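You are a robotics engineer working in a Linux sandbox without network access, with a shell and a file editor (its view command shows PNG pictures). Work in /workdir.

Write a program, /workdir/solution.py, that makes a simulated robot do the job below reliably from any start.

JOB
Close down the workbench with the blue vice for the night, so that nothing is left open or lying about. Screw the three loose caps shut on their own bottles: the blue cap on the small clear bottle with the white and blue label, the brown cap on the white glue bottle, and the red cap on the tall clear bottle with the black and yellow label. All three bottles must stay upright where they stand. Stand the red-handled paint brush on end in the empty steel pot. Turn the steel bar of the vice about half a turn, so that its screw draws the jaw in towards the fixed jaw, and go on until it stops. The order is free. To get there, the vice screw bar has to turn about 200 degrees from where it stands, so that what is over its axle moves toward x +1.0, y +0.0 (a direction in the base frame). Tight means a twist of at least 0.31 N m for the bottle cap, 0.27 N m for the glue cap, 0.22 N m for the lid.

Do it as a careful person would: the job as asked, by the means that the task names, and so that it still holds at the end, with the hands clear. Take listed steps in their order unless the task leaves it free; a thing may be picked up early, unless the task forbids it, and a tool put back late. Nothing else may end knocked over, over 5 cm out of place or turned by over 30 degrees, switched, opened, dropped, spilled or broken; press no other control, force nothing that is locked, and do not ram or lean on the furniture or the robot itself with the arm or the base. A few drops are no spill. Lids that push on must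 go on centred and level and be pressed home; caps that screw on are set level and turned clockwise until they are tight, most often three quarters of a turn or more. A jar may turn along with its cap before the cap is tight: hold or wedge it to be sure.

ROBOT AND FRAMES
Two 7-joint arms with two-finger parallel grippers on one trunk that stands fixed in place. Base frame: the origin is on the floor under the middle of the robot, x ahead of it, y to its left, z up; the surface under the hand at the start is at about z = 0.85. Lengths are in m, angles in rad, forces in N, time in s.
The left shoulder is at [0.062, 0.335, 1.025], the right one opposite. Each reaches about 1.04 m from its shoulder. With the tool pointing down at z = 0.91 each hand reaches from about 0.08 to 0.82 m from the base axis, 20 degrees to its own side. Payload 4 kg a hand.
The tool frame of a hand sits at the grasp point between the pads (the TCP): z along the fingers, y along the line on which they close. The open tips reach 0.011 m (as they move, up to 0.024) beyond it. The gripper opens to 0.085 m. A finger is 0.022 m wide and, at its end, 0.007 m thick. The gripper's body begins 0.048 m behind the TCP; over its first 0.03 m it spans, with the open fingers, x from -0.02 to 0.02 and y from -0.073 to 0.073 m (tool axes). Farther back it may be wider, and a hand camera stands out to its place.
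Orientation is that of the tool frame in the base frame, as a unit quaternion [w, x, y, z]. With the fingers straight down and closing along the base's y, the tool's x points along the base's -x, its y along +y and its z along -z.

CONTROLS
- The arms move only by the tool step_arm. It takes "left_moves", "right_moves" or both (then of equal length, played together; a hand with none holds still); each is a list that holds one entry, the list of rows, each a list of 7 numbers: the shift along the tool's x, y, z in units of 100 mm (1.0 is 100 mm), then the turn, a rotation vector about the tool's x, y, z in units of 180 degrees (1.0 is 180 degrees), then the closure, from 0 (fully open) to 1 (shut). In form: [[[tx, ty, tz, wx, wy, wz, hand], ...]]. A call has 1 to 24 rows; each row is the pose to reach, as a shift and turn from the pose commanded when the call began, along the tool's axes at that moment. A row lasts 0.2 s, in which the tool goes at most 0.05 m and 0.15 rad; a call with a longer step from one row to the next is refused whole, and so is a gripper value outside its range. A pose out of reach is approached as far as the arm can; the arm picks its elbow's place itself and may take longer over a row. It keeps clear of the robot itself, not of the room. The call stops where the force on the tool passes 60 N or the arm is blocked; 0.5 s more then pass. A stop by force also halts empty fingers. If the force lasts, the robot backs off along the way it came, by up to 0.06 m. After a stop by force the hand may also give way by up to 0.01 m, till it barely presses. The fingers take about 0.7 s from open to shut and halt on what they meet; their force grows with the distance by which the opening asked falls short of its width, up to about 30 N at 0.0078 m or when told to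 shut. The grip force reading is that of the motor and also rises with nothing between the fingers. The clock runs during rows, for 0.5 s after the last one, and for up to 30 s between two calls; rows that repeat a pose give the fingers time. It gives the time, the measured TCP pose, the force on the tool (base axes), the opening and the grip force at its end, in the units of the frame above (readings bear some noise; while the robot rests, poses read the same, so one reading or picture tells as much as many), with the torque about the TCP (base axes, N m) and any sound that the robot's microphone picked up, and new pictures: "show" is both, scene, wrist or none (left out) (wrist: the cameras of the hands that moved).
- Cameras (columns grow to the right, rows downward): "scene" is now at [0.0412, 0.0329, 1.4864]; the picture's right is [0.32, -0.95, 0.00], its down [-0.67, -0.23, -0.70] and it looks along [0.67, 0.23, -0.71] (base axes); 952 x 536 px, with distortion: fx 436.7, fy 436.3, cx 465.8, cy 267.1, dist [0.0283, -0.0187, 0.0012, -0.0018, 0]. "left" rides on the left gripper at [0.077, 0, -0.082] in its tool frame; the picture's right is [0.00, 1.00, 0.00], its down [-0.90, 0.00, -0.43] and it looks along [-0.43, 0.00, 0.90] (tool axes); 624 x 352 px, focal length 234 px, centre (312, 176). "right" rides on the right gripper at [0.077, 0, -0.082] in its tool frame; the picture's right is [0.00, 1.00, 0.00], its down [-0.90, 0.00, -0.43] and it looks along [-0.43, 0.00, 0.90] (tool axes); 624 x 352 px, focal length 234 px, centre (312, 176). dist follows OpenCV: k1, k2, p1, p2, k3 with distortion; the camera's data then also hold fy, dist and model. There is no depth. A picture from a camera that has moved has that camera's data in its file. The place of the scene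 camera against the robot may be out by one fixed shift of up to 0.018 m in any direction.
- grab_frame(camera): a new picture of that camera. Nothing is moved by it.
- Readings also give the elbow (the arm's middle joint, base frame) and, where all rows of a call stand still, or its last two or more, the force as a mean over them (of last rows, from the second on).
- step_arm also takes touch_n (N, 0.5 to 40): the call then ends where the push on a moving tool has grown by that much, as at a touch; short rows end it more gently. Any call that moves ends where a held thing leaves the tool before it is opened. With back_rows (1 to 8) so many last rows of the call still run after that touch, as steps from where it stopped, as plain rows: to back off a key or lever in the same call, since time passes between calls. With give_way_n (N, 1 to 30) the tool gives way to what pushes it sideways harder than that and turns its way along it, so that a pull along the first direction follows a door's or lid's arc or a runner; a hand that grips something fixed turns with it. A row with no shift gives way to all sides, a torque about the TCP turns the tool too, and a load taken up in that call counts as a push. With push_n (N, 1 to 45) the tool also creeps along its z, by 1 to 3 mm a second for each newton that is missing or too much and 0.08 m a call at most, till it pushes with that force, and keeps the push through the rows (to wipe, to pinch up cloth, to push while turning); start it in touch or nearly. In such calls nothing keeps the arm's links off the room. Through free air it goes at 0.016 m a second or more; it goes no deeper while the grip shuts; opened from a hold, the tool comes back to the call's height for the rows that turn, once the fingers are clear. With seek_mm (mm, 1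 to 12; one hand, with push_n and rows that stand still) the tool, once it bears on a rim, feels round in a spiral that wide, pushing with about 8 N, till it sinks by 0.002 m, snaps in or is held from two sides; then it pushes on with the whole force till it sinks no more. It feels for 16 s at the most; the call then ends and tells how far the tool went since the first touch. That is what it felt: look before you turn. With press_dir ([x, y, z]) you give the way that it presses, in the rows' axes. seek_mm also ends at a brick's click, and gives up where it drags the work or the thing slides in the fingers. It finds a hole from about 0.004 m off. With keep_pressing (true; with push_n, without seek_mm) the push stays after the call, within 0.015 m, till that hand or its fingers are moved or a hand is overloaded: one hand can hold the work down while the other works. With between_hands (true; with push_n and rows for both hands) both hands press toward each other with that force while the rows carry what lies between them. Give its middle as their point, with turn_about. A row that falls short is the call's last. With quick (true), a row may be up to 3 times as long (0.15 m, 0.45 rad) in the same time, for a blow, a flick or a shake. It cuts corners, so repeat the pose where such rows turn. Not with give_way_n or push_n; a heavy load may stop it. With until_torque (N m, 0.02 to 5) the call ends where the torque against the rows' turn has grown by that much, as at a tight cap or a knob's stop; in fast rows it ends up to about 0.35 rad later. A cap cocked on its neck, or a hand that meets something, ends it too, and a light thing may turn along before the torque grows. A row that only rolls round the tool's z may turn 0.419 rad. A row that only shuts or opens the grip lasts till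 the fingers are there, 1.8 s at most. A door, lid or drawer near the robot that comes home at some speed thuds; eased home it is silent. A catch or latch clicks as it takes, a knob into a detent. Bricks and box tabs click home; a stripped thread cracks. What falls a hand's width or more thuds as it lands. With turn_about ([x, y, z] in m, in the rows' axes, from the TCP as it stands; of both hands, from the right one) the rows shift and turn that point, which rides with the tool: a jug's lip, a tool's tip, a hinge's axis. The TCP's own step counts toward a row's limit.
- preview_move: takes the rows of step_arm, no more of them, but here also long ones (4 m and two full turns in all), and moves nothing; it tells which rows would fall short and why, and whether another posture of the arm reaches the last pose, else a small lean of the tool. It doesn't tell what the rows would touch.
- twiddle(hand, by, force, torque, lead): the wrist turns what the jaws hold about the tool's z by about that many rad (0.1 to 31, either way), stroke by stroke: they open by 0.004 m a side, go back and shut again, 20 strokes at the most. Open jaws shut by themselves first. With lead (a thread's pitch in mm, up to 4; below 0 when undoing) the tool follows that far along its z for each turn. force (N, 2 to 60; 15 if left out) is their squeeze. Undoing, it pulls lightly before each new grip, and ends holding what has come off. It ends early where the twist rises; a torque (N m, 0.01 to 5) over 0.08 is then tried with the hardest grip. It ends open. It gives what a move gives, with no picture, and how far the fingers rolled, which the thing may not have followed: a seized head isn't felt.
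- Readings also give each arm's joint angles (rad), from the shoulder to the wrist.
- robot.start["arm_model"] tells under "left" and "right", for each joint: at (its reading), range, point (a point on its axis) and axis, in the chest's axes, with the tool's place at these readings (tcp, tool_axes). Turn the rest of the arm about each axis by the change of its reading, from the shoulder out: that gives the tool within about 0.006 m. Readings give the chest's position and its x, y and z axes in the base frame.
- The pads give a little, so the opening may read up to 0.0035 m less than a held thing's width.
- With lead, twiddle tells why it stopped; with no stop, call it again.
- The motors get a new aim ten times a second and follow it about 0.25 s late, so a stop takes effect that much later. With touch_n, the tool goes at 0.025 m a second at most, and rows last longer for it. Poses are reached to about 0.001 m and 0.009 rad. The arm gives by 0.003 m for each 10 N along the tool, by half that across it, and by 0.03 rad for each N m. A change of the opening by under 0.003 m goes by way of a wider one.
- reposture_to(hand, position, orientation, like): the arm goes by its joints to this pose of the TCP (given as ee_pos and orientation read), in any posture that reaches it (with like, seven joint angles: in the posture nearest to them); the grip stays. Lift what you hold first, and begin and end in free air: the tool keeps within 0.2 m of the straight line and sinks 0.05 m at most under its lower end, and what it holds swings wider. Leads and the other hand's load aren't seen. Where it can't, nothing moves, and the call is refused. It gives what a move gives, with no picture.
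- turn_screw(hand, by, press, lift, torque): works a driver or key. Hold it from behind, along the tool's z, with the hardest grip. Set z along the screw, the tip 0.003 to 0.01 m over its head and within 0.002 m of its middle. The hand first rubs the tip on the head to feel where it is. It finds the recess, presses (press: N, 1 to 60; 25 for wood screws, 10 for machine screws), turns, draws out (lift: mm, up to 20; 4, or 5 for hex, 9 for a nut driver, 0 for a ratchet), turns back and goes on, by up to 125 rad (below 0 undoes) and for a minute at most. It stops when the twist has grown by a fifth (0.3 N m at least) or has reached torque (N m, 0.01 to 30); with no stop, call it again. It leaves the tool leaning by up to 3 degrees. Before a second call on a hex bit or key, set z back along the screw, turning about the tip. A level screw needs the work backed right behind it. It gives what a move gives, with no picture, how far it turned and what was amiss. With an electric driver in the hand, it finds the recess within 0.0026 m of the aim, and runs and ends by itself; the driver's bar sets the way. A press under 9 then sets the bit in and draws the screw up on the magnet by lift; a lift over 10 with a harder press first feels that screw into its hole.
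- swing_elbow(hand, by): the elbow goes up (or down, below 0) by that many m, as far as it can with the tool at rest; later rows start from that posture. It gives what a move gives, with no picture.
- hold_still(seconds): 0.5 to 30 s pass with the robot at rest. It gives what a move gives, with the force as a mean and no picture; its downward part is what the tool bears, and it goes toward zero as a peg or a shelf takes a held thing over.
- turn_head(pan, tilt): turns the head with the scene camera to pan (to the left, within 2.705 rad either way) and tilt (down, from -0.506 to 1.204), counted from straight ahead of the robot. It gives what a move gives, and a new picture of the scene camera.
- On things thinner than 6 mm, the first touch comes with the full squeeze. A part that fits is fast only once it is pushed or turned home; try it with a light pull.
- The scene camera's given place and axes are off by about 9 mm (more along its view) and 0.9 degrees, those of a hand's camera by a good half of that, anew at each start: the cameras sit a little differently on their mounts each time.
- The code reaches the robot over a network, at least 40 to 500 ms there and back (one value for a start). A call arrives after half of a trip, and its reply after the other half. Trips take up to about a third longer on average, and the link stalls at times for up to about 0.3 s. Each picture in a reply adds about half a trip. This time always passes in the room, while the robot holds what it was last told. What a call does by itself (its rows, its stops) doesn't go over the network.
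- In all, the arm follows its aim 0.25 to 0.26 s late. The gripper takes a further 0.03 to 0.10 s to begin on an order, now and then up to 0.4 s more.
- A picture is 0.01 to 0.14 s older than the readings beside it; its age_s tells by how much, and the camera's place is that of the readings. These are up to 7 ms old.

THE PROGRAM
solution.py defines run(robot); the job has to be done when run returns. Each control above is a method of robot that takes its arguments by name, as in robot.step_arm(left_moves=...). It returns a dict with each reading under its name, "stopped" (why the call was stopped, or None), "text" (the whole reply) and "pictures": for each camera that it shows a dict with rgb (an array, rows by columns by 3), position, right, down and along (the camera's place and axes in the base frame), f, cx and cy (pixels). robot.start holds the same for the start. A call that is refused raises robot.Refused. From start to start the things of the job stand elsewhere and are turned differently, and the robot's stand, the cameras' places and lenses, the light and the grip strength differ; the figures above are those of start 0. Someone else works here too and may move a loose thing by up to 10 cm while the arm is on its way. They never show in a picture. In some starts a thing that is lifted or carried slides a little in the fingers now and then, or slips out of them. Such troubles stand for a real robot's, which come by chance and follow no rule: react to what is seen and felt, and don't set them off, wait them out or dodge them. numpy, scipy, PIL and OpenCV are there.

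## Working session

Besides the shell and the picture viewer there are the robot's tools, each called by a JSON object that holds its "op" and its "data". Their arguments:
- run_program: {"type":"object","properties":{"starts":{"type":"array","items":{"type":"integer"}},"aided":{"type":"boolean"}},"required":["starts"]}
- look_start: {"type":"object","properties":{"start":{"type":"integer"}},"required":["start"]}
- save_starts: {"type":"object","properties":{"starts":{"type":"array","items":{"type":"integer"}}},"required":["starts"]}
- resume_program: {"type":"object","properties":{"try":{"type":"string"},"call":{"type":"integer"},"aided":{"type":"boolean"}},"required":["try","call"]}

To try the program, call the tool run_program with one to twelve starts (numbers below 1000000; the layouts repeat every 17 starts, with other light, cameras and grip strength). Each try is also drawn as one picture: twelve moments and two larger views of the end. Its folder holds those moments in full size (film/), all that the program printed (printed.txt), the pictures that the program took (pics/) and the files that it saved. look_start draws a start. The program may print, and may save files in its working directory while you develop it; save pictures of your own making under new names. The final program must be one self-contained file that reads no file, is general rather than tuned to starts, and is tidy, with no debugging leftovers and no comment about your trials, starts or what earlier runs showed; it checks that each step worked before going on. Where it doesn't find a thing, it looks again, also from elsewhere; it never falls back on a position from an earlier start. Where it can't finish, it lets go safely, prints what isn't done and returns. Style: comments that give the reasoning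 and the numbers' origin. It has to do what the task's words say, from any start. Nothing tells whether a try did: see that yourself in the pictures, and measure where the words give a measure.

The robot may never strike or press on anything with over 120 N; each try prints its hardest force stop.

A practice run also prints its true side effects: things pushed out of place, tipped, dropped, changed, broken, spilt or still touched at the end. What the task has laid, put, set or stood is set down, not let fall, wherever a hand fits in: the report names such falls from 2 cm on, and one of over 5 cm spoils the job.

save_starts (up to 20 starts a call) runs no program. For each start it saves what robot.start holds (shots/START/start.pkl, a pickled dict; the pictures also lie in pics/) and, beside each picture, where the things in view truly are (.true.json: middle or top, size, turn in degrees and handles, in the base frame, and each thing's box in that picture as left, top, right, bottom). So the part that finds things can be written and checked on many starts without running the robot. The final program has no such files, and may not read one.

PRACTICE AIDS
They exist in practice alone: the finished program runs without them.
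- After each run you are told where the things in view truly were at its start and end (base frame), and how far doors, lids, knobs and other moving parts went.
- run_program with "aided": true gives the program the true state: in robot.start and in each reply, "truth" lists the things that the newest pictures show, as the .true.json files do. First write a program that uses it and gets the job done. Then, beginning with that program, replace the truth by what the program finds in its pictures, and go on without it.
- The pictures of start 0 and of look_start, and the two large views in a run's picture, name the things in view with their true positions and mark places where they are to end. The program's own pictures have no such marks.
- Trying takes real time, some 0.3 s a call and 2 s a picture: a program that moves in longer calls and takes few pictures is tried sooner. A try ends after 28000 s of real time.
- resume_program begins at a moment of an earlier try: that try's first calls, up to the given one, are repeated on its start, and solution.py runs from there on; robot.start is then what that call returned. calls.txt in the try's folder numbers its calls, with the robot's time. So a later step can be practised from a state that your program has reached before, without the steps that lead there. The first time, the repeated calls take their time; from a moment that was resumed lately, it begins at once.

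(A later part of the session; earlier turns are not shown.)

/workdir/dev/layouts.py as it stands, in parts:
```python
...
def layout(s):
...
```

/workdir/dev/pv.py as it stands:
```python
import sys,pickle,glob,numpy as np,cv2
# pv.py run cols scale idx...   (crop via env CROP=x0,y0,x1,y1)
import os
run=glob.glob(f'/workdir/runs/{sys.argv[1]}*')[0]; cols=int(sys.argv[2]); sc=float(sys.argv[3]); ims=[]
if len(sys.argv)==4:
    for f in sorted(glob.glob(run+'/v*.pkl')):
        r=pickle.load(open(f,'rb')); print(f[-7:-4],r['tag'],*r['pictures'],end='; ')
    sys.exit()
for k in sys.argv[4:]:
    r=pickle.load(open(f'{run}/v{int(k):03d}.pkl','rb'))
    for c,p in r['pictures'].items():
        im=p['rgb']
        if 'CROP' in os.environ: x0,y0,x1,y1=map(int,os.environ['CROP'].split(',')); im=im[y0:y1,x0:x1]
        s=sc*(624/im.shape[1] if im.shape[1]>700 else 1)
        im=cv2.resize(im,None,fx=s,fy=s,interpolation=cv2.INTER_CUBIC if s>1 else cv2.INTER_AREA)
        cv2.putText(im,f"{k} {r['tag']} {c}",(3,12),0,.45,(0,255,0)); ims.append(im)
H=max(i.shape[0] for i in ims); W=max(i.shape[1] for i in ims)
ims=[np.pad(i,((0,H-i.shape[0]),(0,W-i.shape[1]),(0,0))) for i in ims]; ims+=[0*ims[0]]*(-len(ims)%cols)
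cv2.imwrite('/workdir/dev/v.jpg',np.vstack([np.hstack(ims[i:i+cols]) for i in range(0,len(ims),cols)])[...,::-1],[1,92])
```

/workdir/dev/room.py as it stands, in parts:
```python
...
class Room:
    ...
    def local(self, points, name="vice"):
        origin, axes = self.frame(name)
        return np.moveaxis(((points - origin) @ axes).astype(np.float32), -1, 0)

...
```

View /workdir/dev/v.jpg

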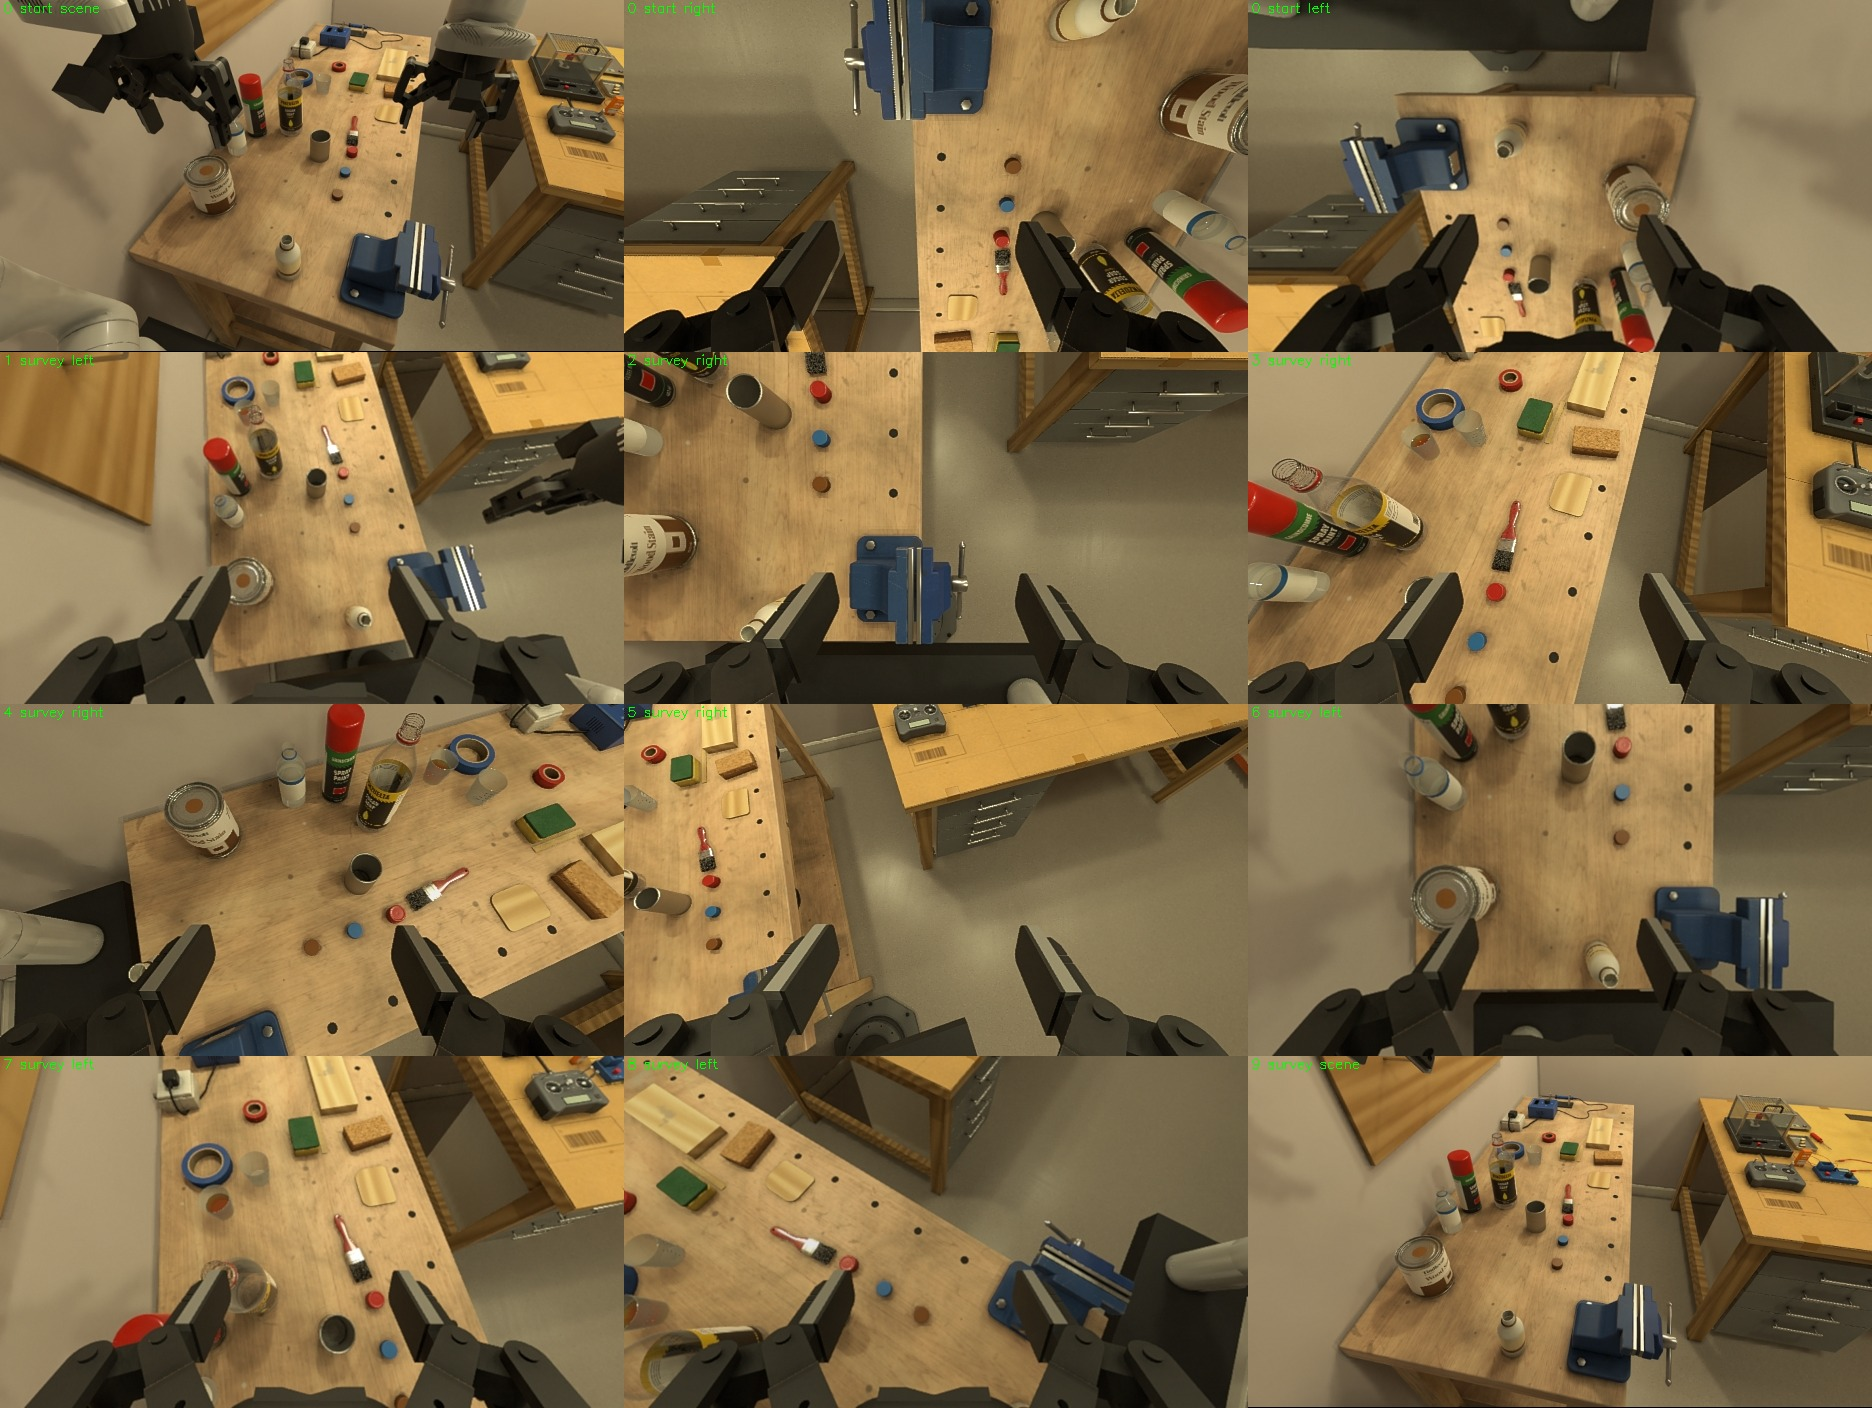

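```bash
cd /workdir/dev; python3 pv.py 011_start4 3 1 11 12 13 14 15 16 17 19 20 21 22 23 24 25 27 
```

```text
(no output)
```

View /workdir/dev/v.jpg

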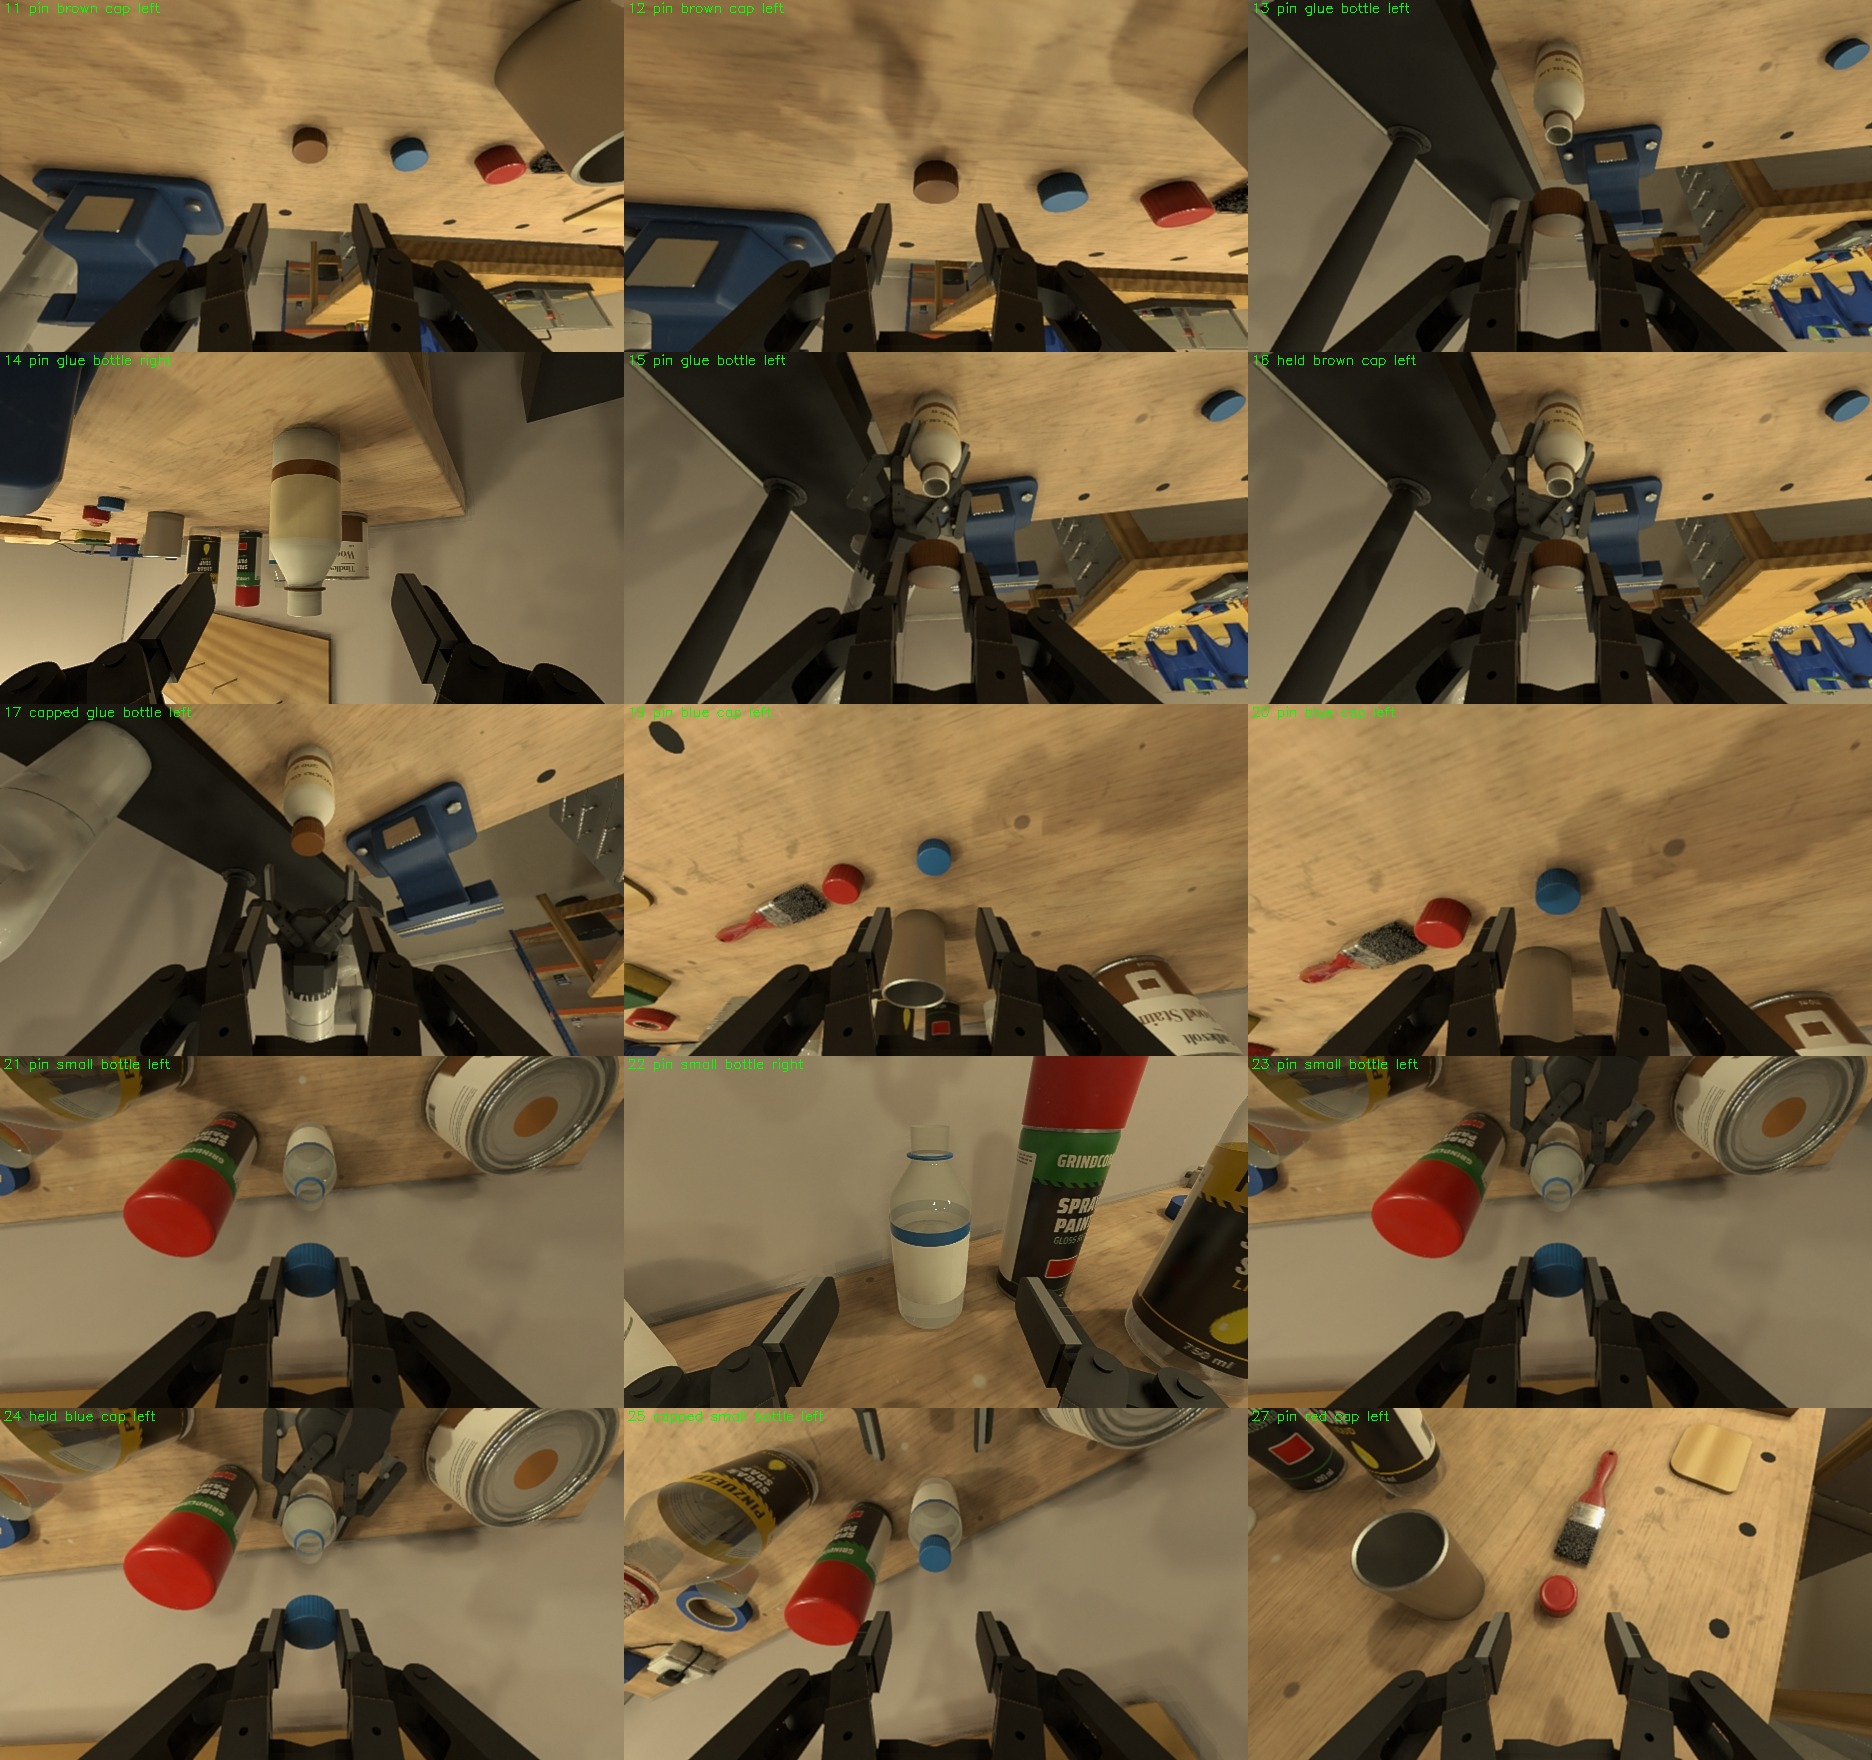

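```bash
cd /workdir/dev; python3 pv.py 011_start4 3 1 28 29 30 31 33 35 36 40 53 58 59 60 63 65 67 
```

```text
(no output)
```

View /workdir/dev/v.jpg

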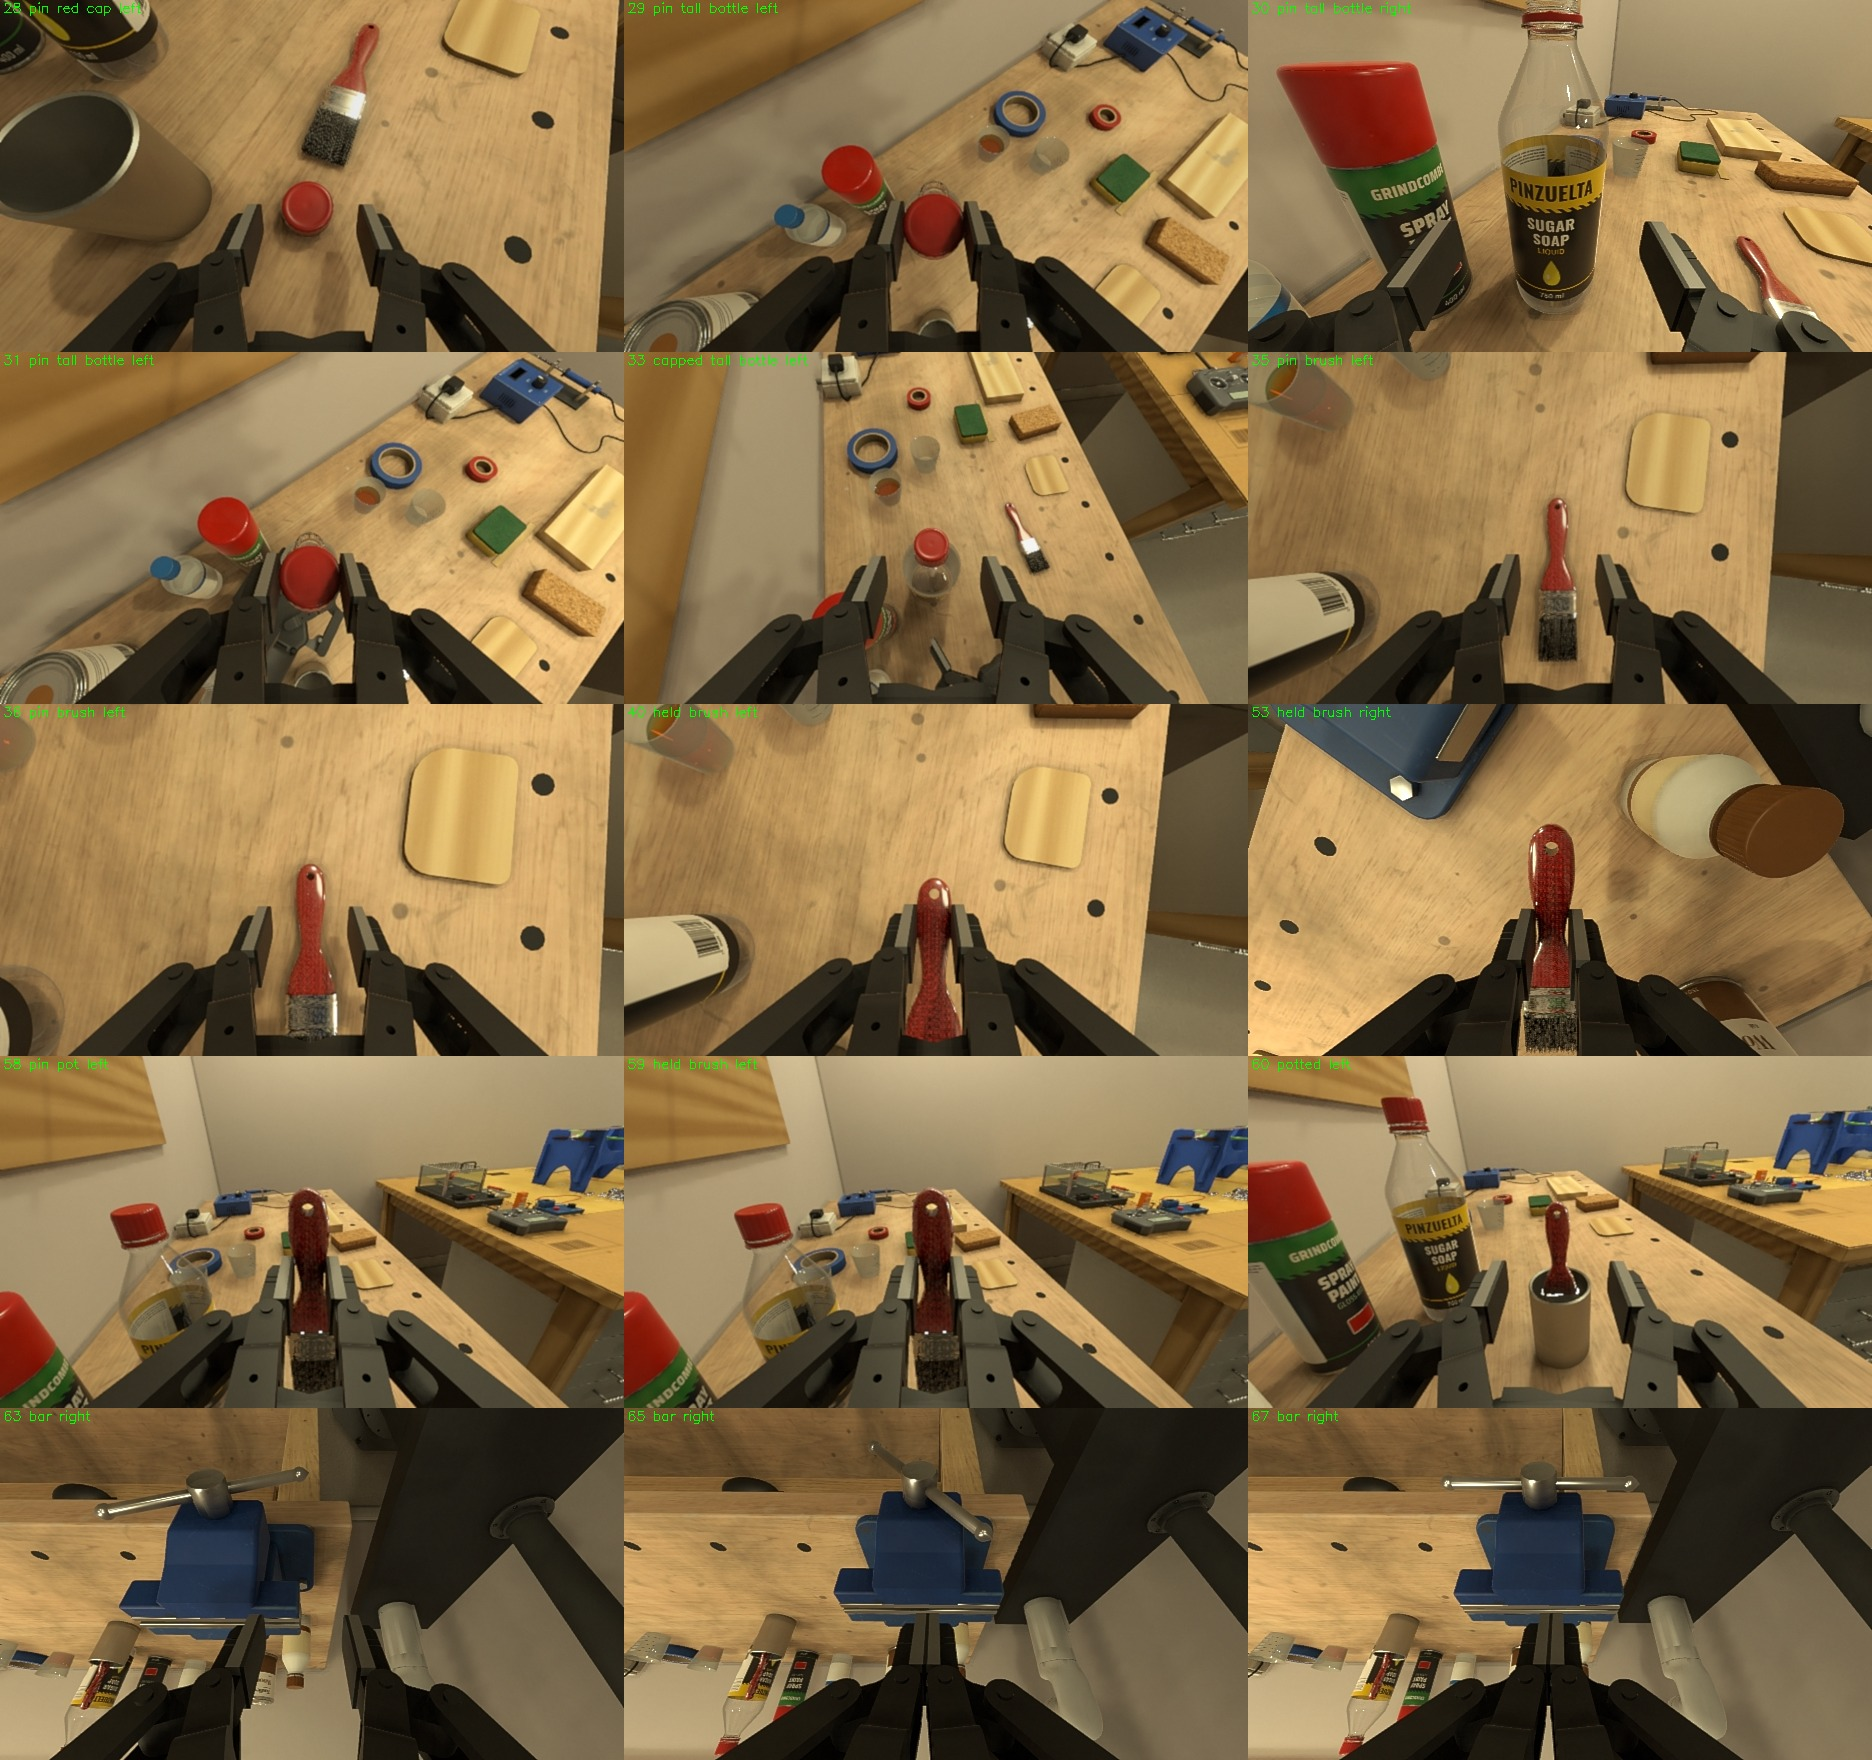

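```bash
cd /workdir/dev; cat layouts.py; ls ../shots ../shots/3 ../shots/3/pics; python3 - <<'E'
import pickle,numpy as np
r=pickle.load(open('/workdir/runs/011_start4/v011.pkl','rb'))
print({k:(v if k!='rgb' else v.shape) for k,v in r['pictures']['left'].items()})
print(r['reply'].keys()); print(r['truth'][:3])
r=pickle.load(open('/workdir/runs/011_start4/v009.pkl','rb'))
print({k:(v if k!='rgb' else v.shape) for k,v in r['pictures']['scene'].items()})
print([t['name'] for t in r['truth']])
E
```

```text
import sys,json,pickle
sys.path.insert(0,'/workdir/dev')
from cam import *
np.set_printoptions(precision=3,suppress=True,linewidth=160)
NAMES={'alcohol bottle':'small bottle','round glue bottle':'glue bottle','sugar soap bottle':'tall bottle','brush pot':'pot','glue cap':'brown cap','bottle cap':'blue cap','lid':'red cap','wood stain tin':'tin','spray can':'spray can'}
def fill(room,things):
    for t in things:
        n=t['name']
        if n=='lid' and t['size'][0]>.05: continue
        if n in NAMES: room.at[NAMES[n]]=np.array(t['centre'][:2])
        if n=='paint brush': room.at['brush']=np.array([*t['centre'][:2],np.radians(t['yaw'])])
        if n=='vice screw bar': room.at['vice']=np.array([*t['centre'][:2],np.arctan2(t['axis'][0],-t['axis'][1])])
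def layout(s):
    d=pickle.load(open(f'/workdir/shots/{s}/start.pkl','rb')); room=Room()
    for c in ['scene','left','right']: fill(room,json.load(open(f'/workdir/shots/{s}/pics/000_{c}.true.json'))['things'])
    o,A=room.frame('vice')
    room.at.setdefault('tin',(o+A@[.07,.574,0])[:2]); room.at.setdefault('spray can',(o+A@[.37,.594,0])[:2])
    if 'brown cap' not in room.at:
        v=View('scene',d['pictures']['scene'],{'scene':np.zeros(6)})
        px={3:(406,294),5:(486,276),11:(497,247)}[s]; p=v.ground(v.slopes(np.array(px,float)),.86)
        room.at['brown cap']=np.array([p[0],o[1]+.269])
    room.at.setdefault('blue cap',room.at['brown cap']+.09*A[:2,0]); room.at.setdefault('red cap',room.at['brown cap']+.18*A[:2,0])
    return d,room
class FakeArm:
    def __init__(s,d,h): s.side=h; s.chain=Chain(d['arm_model'][h],np.array(d['chest position']),d['chest axes']); s.q=np.array(d[h+'_joint angles'])
../shots:
0
1
10
11
12
13
14
15
16
2
3
4
5
6
7
8
9

../shots/3:
pics
start.pkl

../shots/3/pics:
000_left.json
000_left.png
000_left.true.json
000_right.json
000_right.png
000_right.true.json
000_scene.json
000_scene.png
000_scene.true.json
{'position': array([0.5455, 0.2601, 0.9914]), 'right': array([0.992 , 0.1264, 0.0055]), 'down': array([ 0.0709, -0.5912,  0.8034]), 'along': array([ 0.1048, -0.7965, -0.5954]), 'f': 233.8, 'cx': 312.0, 'cy': 176.0, 'age_s': 0.046, 'rgb': (352, 624, 3)}
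dict_keys(['stopped', 'text', 'time_s', 'left_ee_pos', 'left_orientation', 'left_ft_force', 'left_moment', 'left_grip_width', 'left_grip_force', 'left_joint angles', 'left_elbow', 'right_ee_pos', 'right_orientation', 'right_ft_force', 'right_moment', 'right_grip_width', 'right_grip_force', 'right_joint angles', 'right_elbow', 'chest position', 'chest axes', 'head pan, tilt'])
[{'name': 'alcohol bottle', 'centre': [0.649, 0.464, 0.924], 'size': [0.058, 0.058, 0.148], 'yaw': -175.0, 'tilt': 0, 'foot_top_z': [0.85, 0.998]}, {'name': 'round glue bottle', 'centre': [0.326, 0.169, 0.914], 'size': [0.052, 0.052, 0.128], 'yaw': 150.0, 'tilt': 0, 'foot_top_z': [0.85, 0.978]}, {'name': 'sugar soap bottle', 'centre': [0.802, 0.342, 0.971], 'size': [0.076, 0.076, 0.243], 'yaw': -70.0, 'tilt': 0, 'foot_top_z': [0.85, 1.093]}]
{'position': array([0.0454, 0.0208, 1.4877]), 'right': array([ 0.2004, -0.9797,  0.    ]), 'down': array([-0.6885, -0.1408, -0.7115]), 'along': array([ 0.6971,  0.1425, -0.7027]), 'f': 453.4, 'cx': 465.8, 'cy': 267.1, 'fy': 453.1, 'dist': array([ 0.0283, -0.0187,  0.0012, -0.0018,  0.    ]), 'model': 'radial', 'age_s': 0.041, 'rgb': (536, 952, 3)}
['alcohol bottle', 'round glue bottle', 'sugar soap bottle', 'paint brush', 'brush pot', 'vice screw bar']
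```

{"op": "save_starts", "data": {"starts": [100,101,102,103,104,105,106,107,108,109,110,111,112,113,114,115,116,117,118,119]}}

```text
shots/100: start.pkl, pics/000_scene.true.json, pics/000_right.true.json, pics/000_left.true.json
shots/101: start.pkl, pics/000_scene.true.json, pics/000_right.true.json, pics/000_left.true.json
shots/102: start.pkl, pics/000_scene.true.json, pics/000_right.true.json, pics/000_left.true.json
shots/103: start.pkl, pics/000_scene.true.json, pics/000_right.true.json, pics/000_left.true.json
shots/104: start.pkl, pics/000_scene.true.json, pics/000_right.true.json, pics/000_left.true.json
shots/105: start.pkl, pics/000_scene.true.json, pics/000_right.true.json, pics/000_left.true.json
shots/106: start.pkl, pics/000_scene.true.json, pics/000_right.true.json, pics/000_left.true.json
shots/107: start.pkl, pics/000_scene.true.json, pics/000_right.true.json, pics/000_left.true.json
shots/108: start.pkl, pics/000_scene.true.json, pics/000_right.true.json, pics/000_left.true.json
shots/109: start.pkl, pics/000_scene.true.json, pics/000_right.true.json, pics/000_left.true.json
shots/110: start.pkl, pics/000_scene.true.json, pics/000_right.true.json, pics/000_left.true.json
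shots/111: start.pkl, pics/000_scene.true.json, pics/000_right.true.json, pics/000_left.true.json
shots/112: start.pkl, pics/000_scene.true.json, pics/000_right.true.json, pics/000_left.true.json
shots/113: start.pkl, pics/000_scene.true.json, pics/000_right.true.json, pics/000_left.true.json
shots/114: start.pkl, pics/000_scene.true.json, pics/000_right.true.json, pics/000_left.true.json
shots/115: start.pkl, pics/000_scene.true.json, pics/000_right.true.json, pics/000_left.true.json
shots/116: start.pkl, pics/000_scene.true.json, pics/000_right.true.json, pics/000_left.true.json
shots/117: start.pkl, pics/000_scene.true.json, pics/000_right.true.json, pics/000_left.true.json
shots/118: start.pkl, pics/000_scene.true.json, pics/000_right.true.json, pics/000_left.true.json
shots/119: start.pkl, pics/000_scene.true.json, pics/000_right.true.json, pics/000_left.true.json
```

```bash
cd /workdir/dev; python3 - <<'E'
import pickle,numpy as np,cv2
ims=[]
for s in range(100,120):
    d=pickle.load(open(f'/workdir/shots/{s}/start.pkl','rb'))
    row=[cv2.resize(d['pictures'][c]['rgb'],(312,176),interpolation=cv2.INTER_AREA) for c in('scene','left','right')]
    im=np.hstack(row); cv2.putText(im,str(s),(3,14),0,.5,(0,255,0)); ims.append(im)
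cv2.imwrite('v.jpg',np.hstack([np.vstack(ims[:10]),np.vstack(ims[10:])])[...,::-1],[1,92])
from layouts import *
for s in range(17):
    d,room=layout(s)
    print(s,room.at['vice'],' '.join(f"{n[:5]}({room.local(np.append(p[:2],0))[0]:.2f},{room.local(np.append(p[:2],0))[1]:.2f})" for n,p in room.at.items() if n not in('vice','tin','spray can','blue cap','red cap')))
E
```

```text
0 [ 0.38  -0.199  0.   ] small(0.23,0.52) glue (-0.05,0.29) tall (0.50,0.46) brush(0.19,0.12) pot(0.51,0.14) brown(0.16,0.27)
1 [ 0.38  -0.149  0.   ] small(0.22,0.48) glue (0.27,0.38) tall (0.44,0.47) brush(0.25,0.18) pot(0.58,0.43) brown(0.21,0.27)
2 [ 0.38  -0.149  0.   ] small(0.12,0.40) glue (-0.11,0.44) tall (0.36,0.40) brush(0.19,0.16) pot(0.46,0.35) brown(0.03,0.27)
3 [ 0.38  -0.149  0.   ] small(0.26,0.51) glue (-0.01,0.38) tall (0.57,0.35) brush(0.16,0.17) pot(0.44,0.19) brown(0.23,0.27)
4 [ 0.38  -0.149  0.   ] small(0.27,0.61) glue (-0.05,0.32) tall (0.42,0.49) brush(0.48,0.29) pot(0.33,0.36) brown(0.19,0.27)
5 [ 0.43  -0.099  0.   ] small(0.27,0.52) glue (0.12,0.45) tall (0.42,0.41) brush(0.14,0.22) pot(0.29,0.11) brown(0.14,0.27)
6 [ 0.38  -0.098  0.   ] small(0.19,0.42) glue (0.04,0.33) tall (0.33,0.43) brush(0.17,0.13) pot(0.51,0.36) brown(0.04,0.27)
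7 [ 0.38  -0.149  0.   ] small(0.13,0.36) glue (-0.05,0.57) tall (0.25,0.58) brush(0.18,0.14) pot(0.31,0.16) brown(0.03,0.27)
8 [ 0.305 -0.091 -0.785] small(0.37,0.27) glue (-0.11,0.25) tall (0.25,0.59) brush(0.17,0.14) pot(0.49,0.43) brown(0.08,0.27)
9 [ 0.38  -0.199  0.   ] small(0.27,0.50) glue (0.07,0.36) tall (0.33,0.34) brush(0.22,0.13) pot(0.41,0.10) brown(0.00,0.27)
10 [ 0.38  -0.099  0.   ] small(0.25,0.46) glue (-0.04,0.59) tall (0.22,0.62) brush(0.42,0.28) pot(0.49,0.46) brown(0.13,0.31)
11 [ 0.43  -0.149  0.   ] small(0.17,0.43) glue (0.04,0.32) tall (0.38,0.48) brush(0.16,0.18) pot(0.39,0.35) brown(0.14,0.27)
12 [ 0.38  -0.149  0.   ] small(0.22,0.53) glue (0.02,0.42) tall (0.42,0.43) brush(0.25,0.14) pot(0.36,0.14) brown(0.02,0.27)
13 [ 0.38  -0.099  0.   ] small(0.23,0.47) glue (-0.10,0.36) tall (0.44,0.42) brush(0.12,0.14) pot(0.24,0.12) brown(0.01,0.27)
14 [ 0.38  -0.149  0.   ] small(0.32,0.38) glue (0.30,0.48) tall (0.53,0.36) brush(0.29,0.14) pot(0.52,0.25) brown(0.23,0.27)
15 [ 0.38  -0.149  0.   ] small(0.23,0.49) glue (-0.07,0.33) tall (0.27,0.62) brush(0.14,0.17) pot(0.54,0.35) brown(0.08,0.27)
16 [ 0.38  -0.199  0.   ] small(0.28,0.40) glue (0.12,0.30) tall (0.48,0.29) brush(0.43,0.13) pot(0.34,0.20) brown(0.22,0.27)
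```

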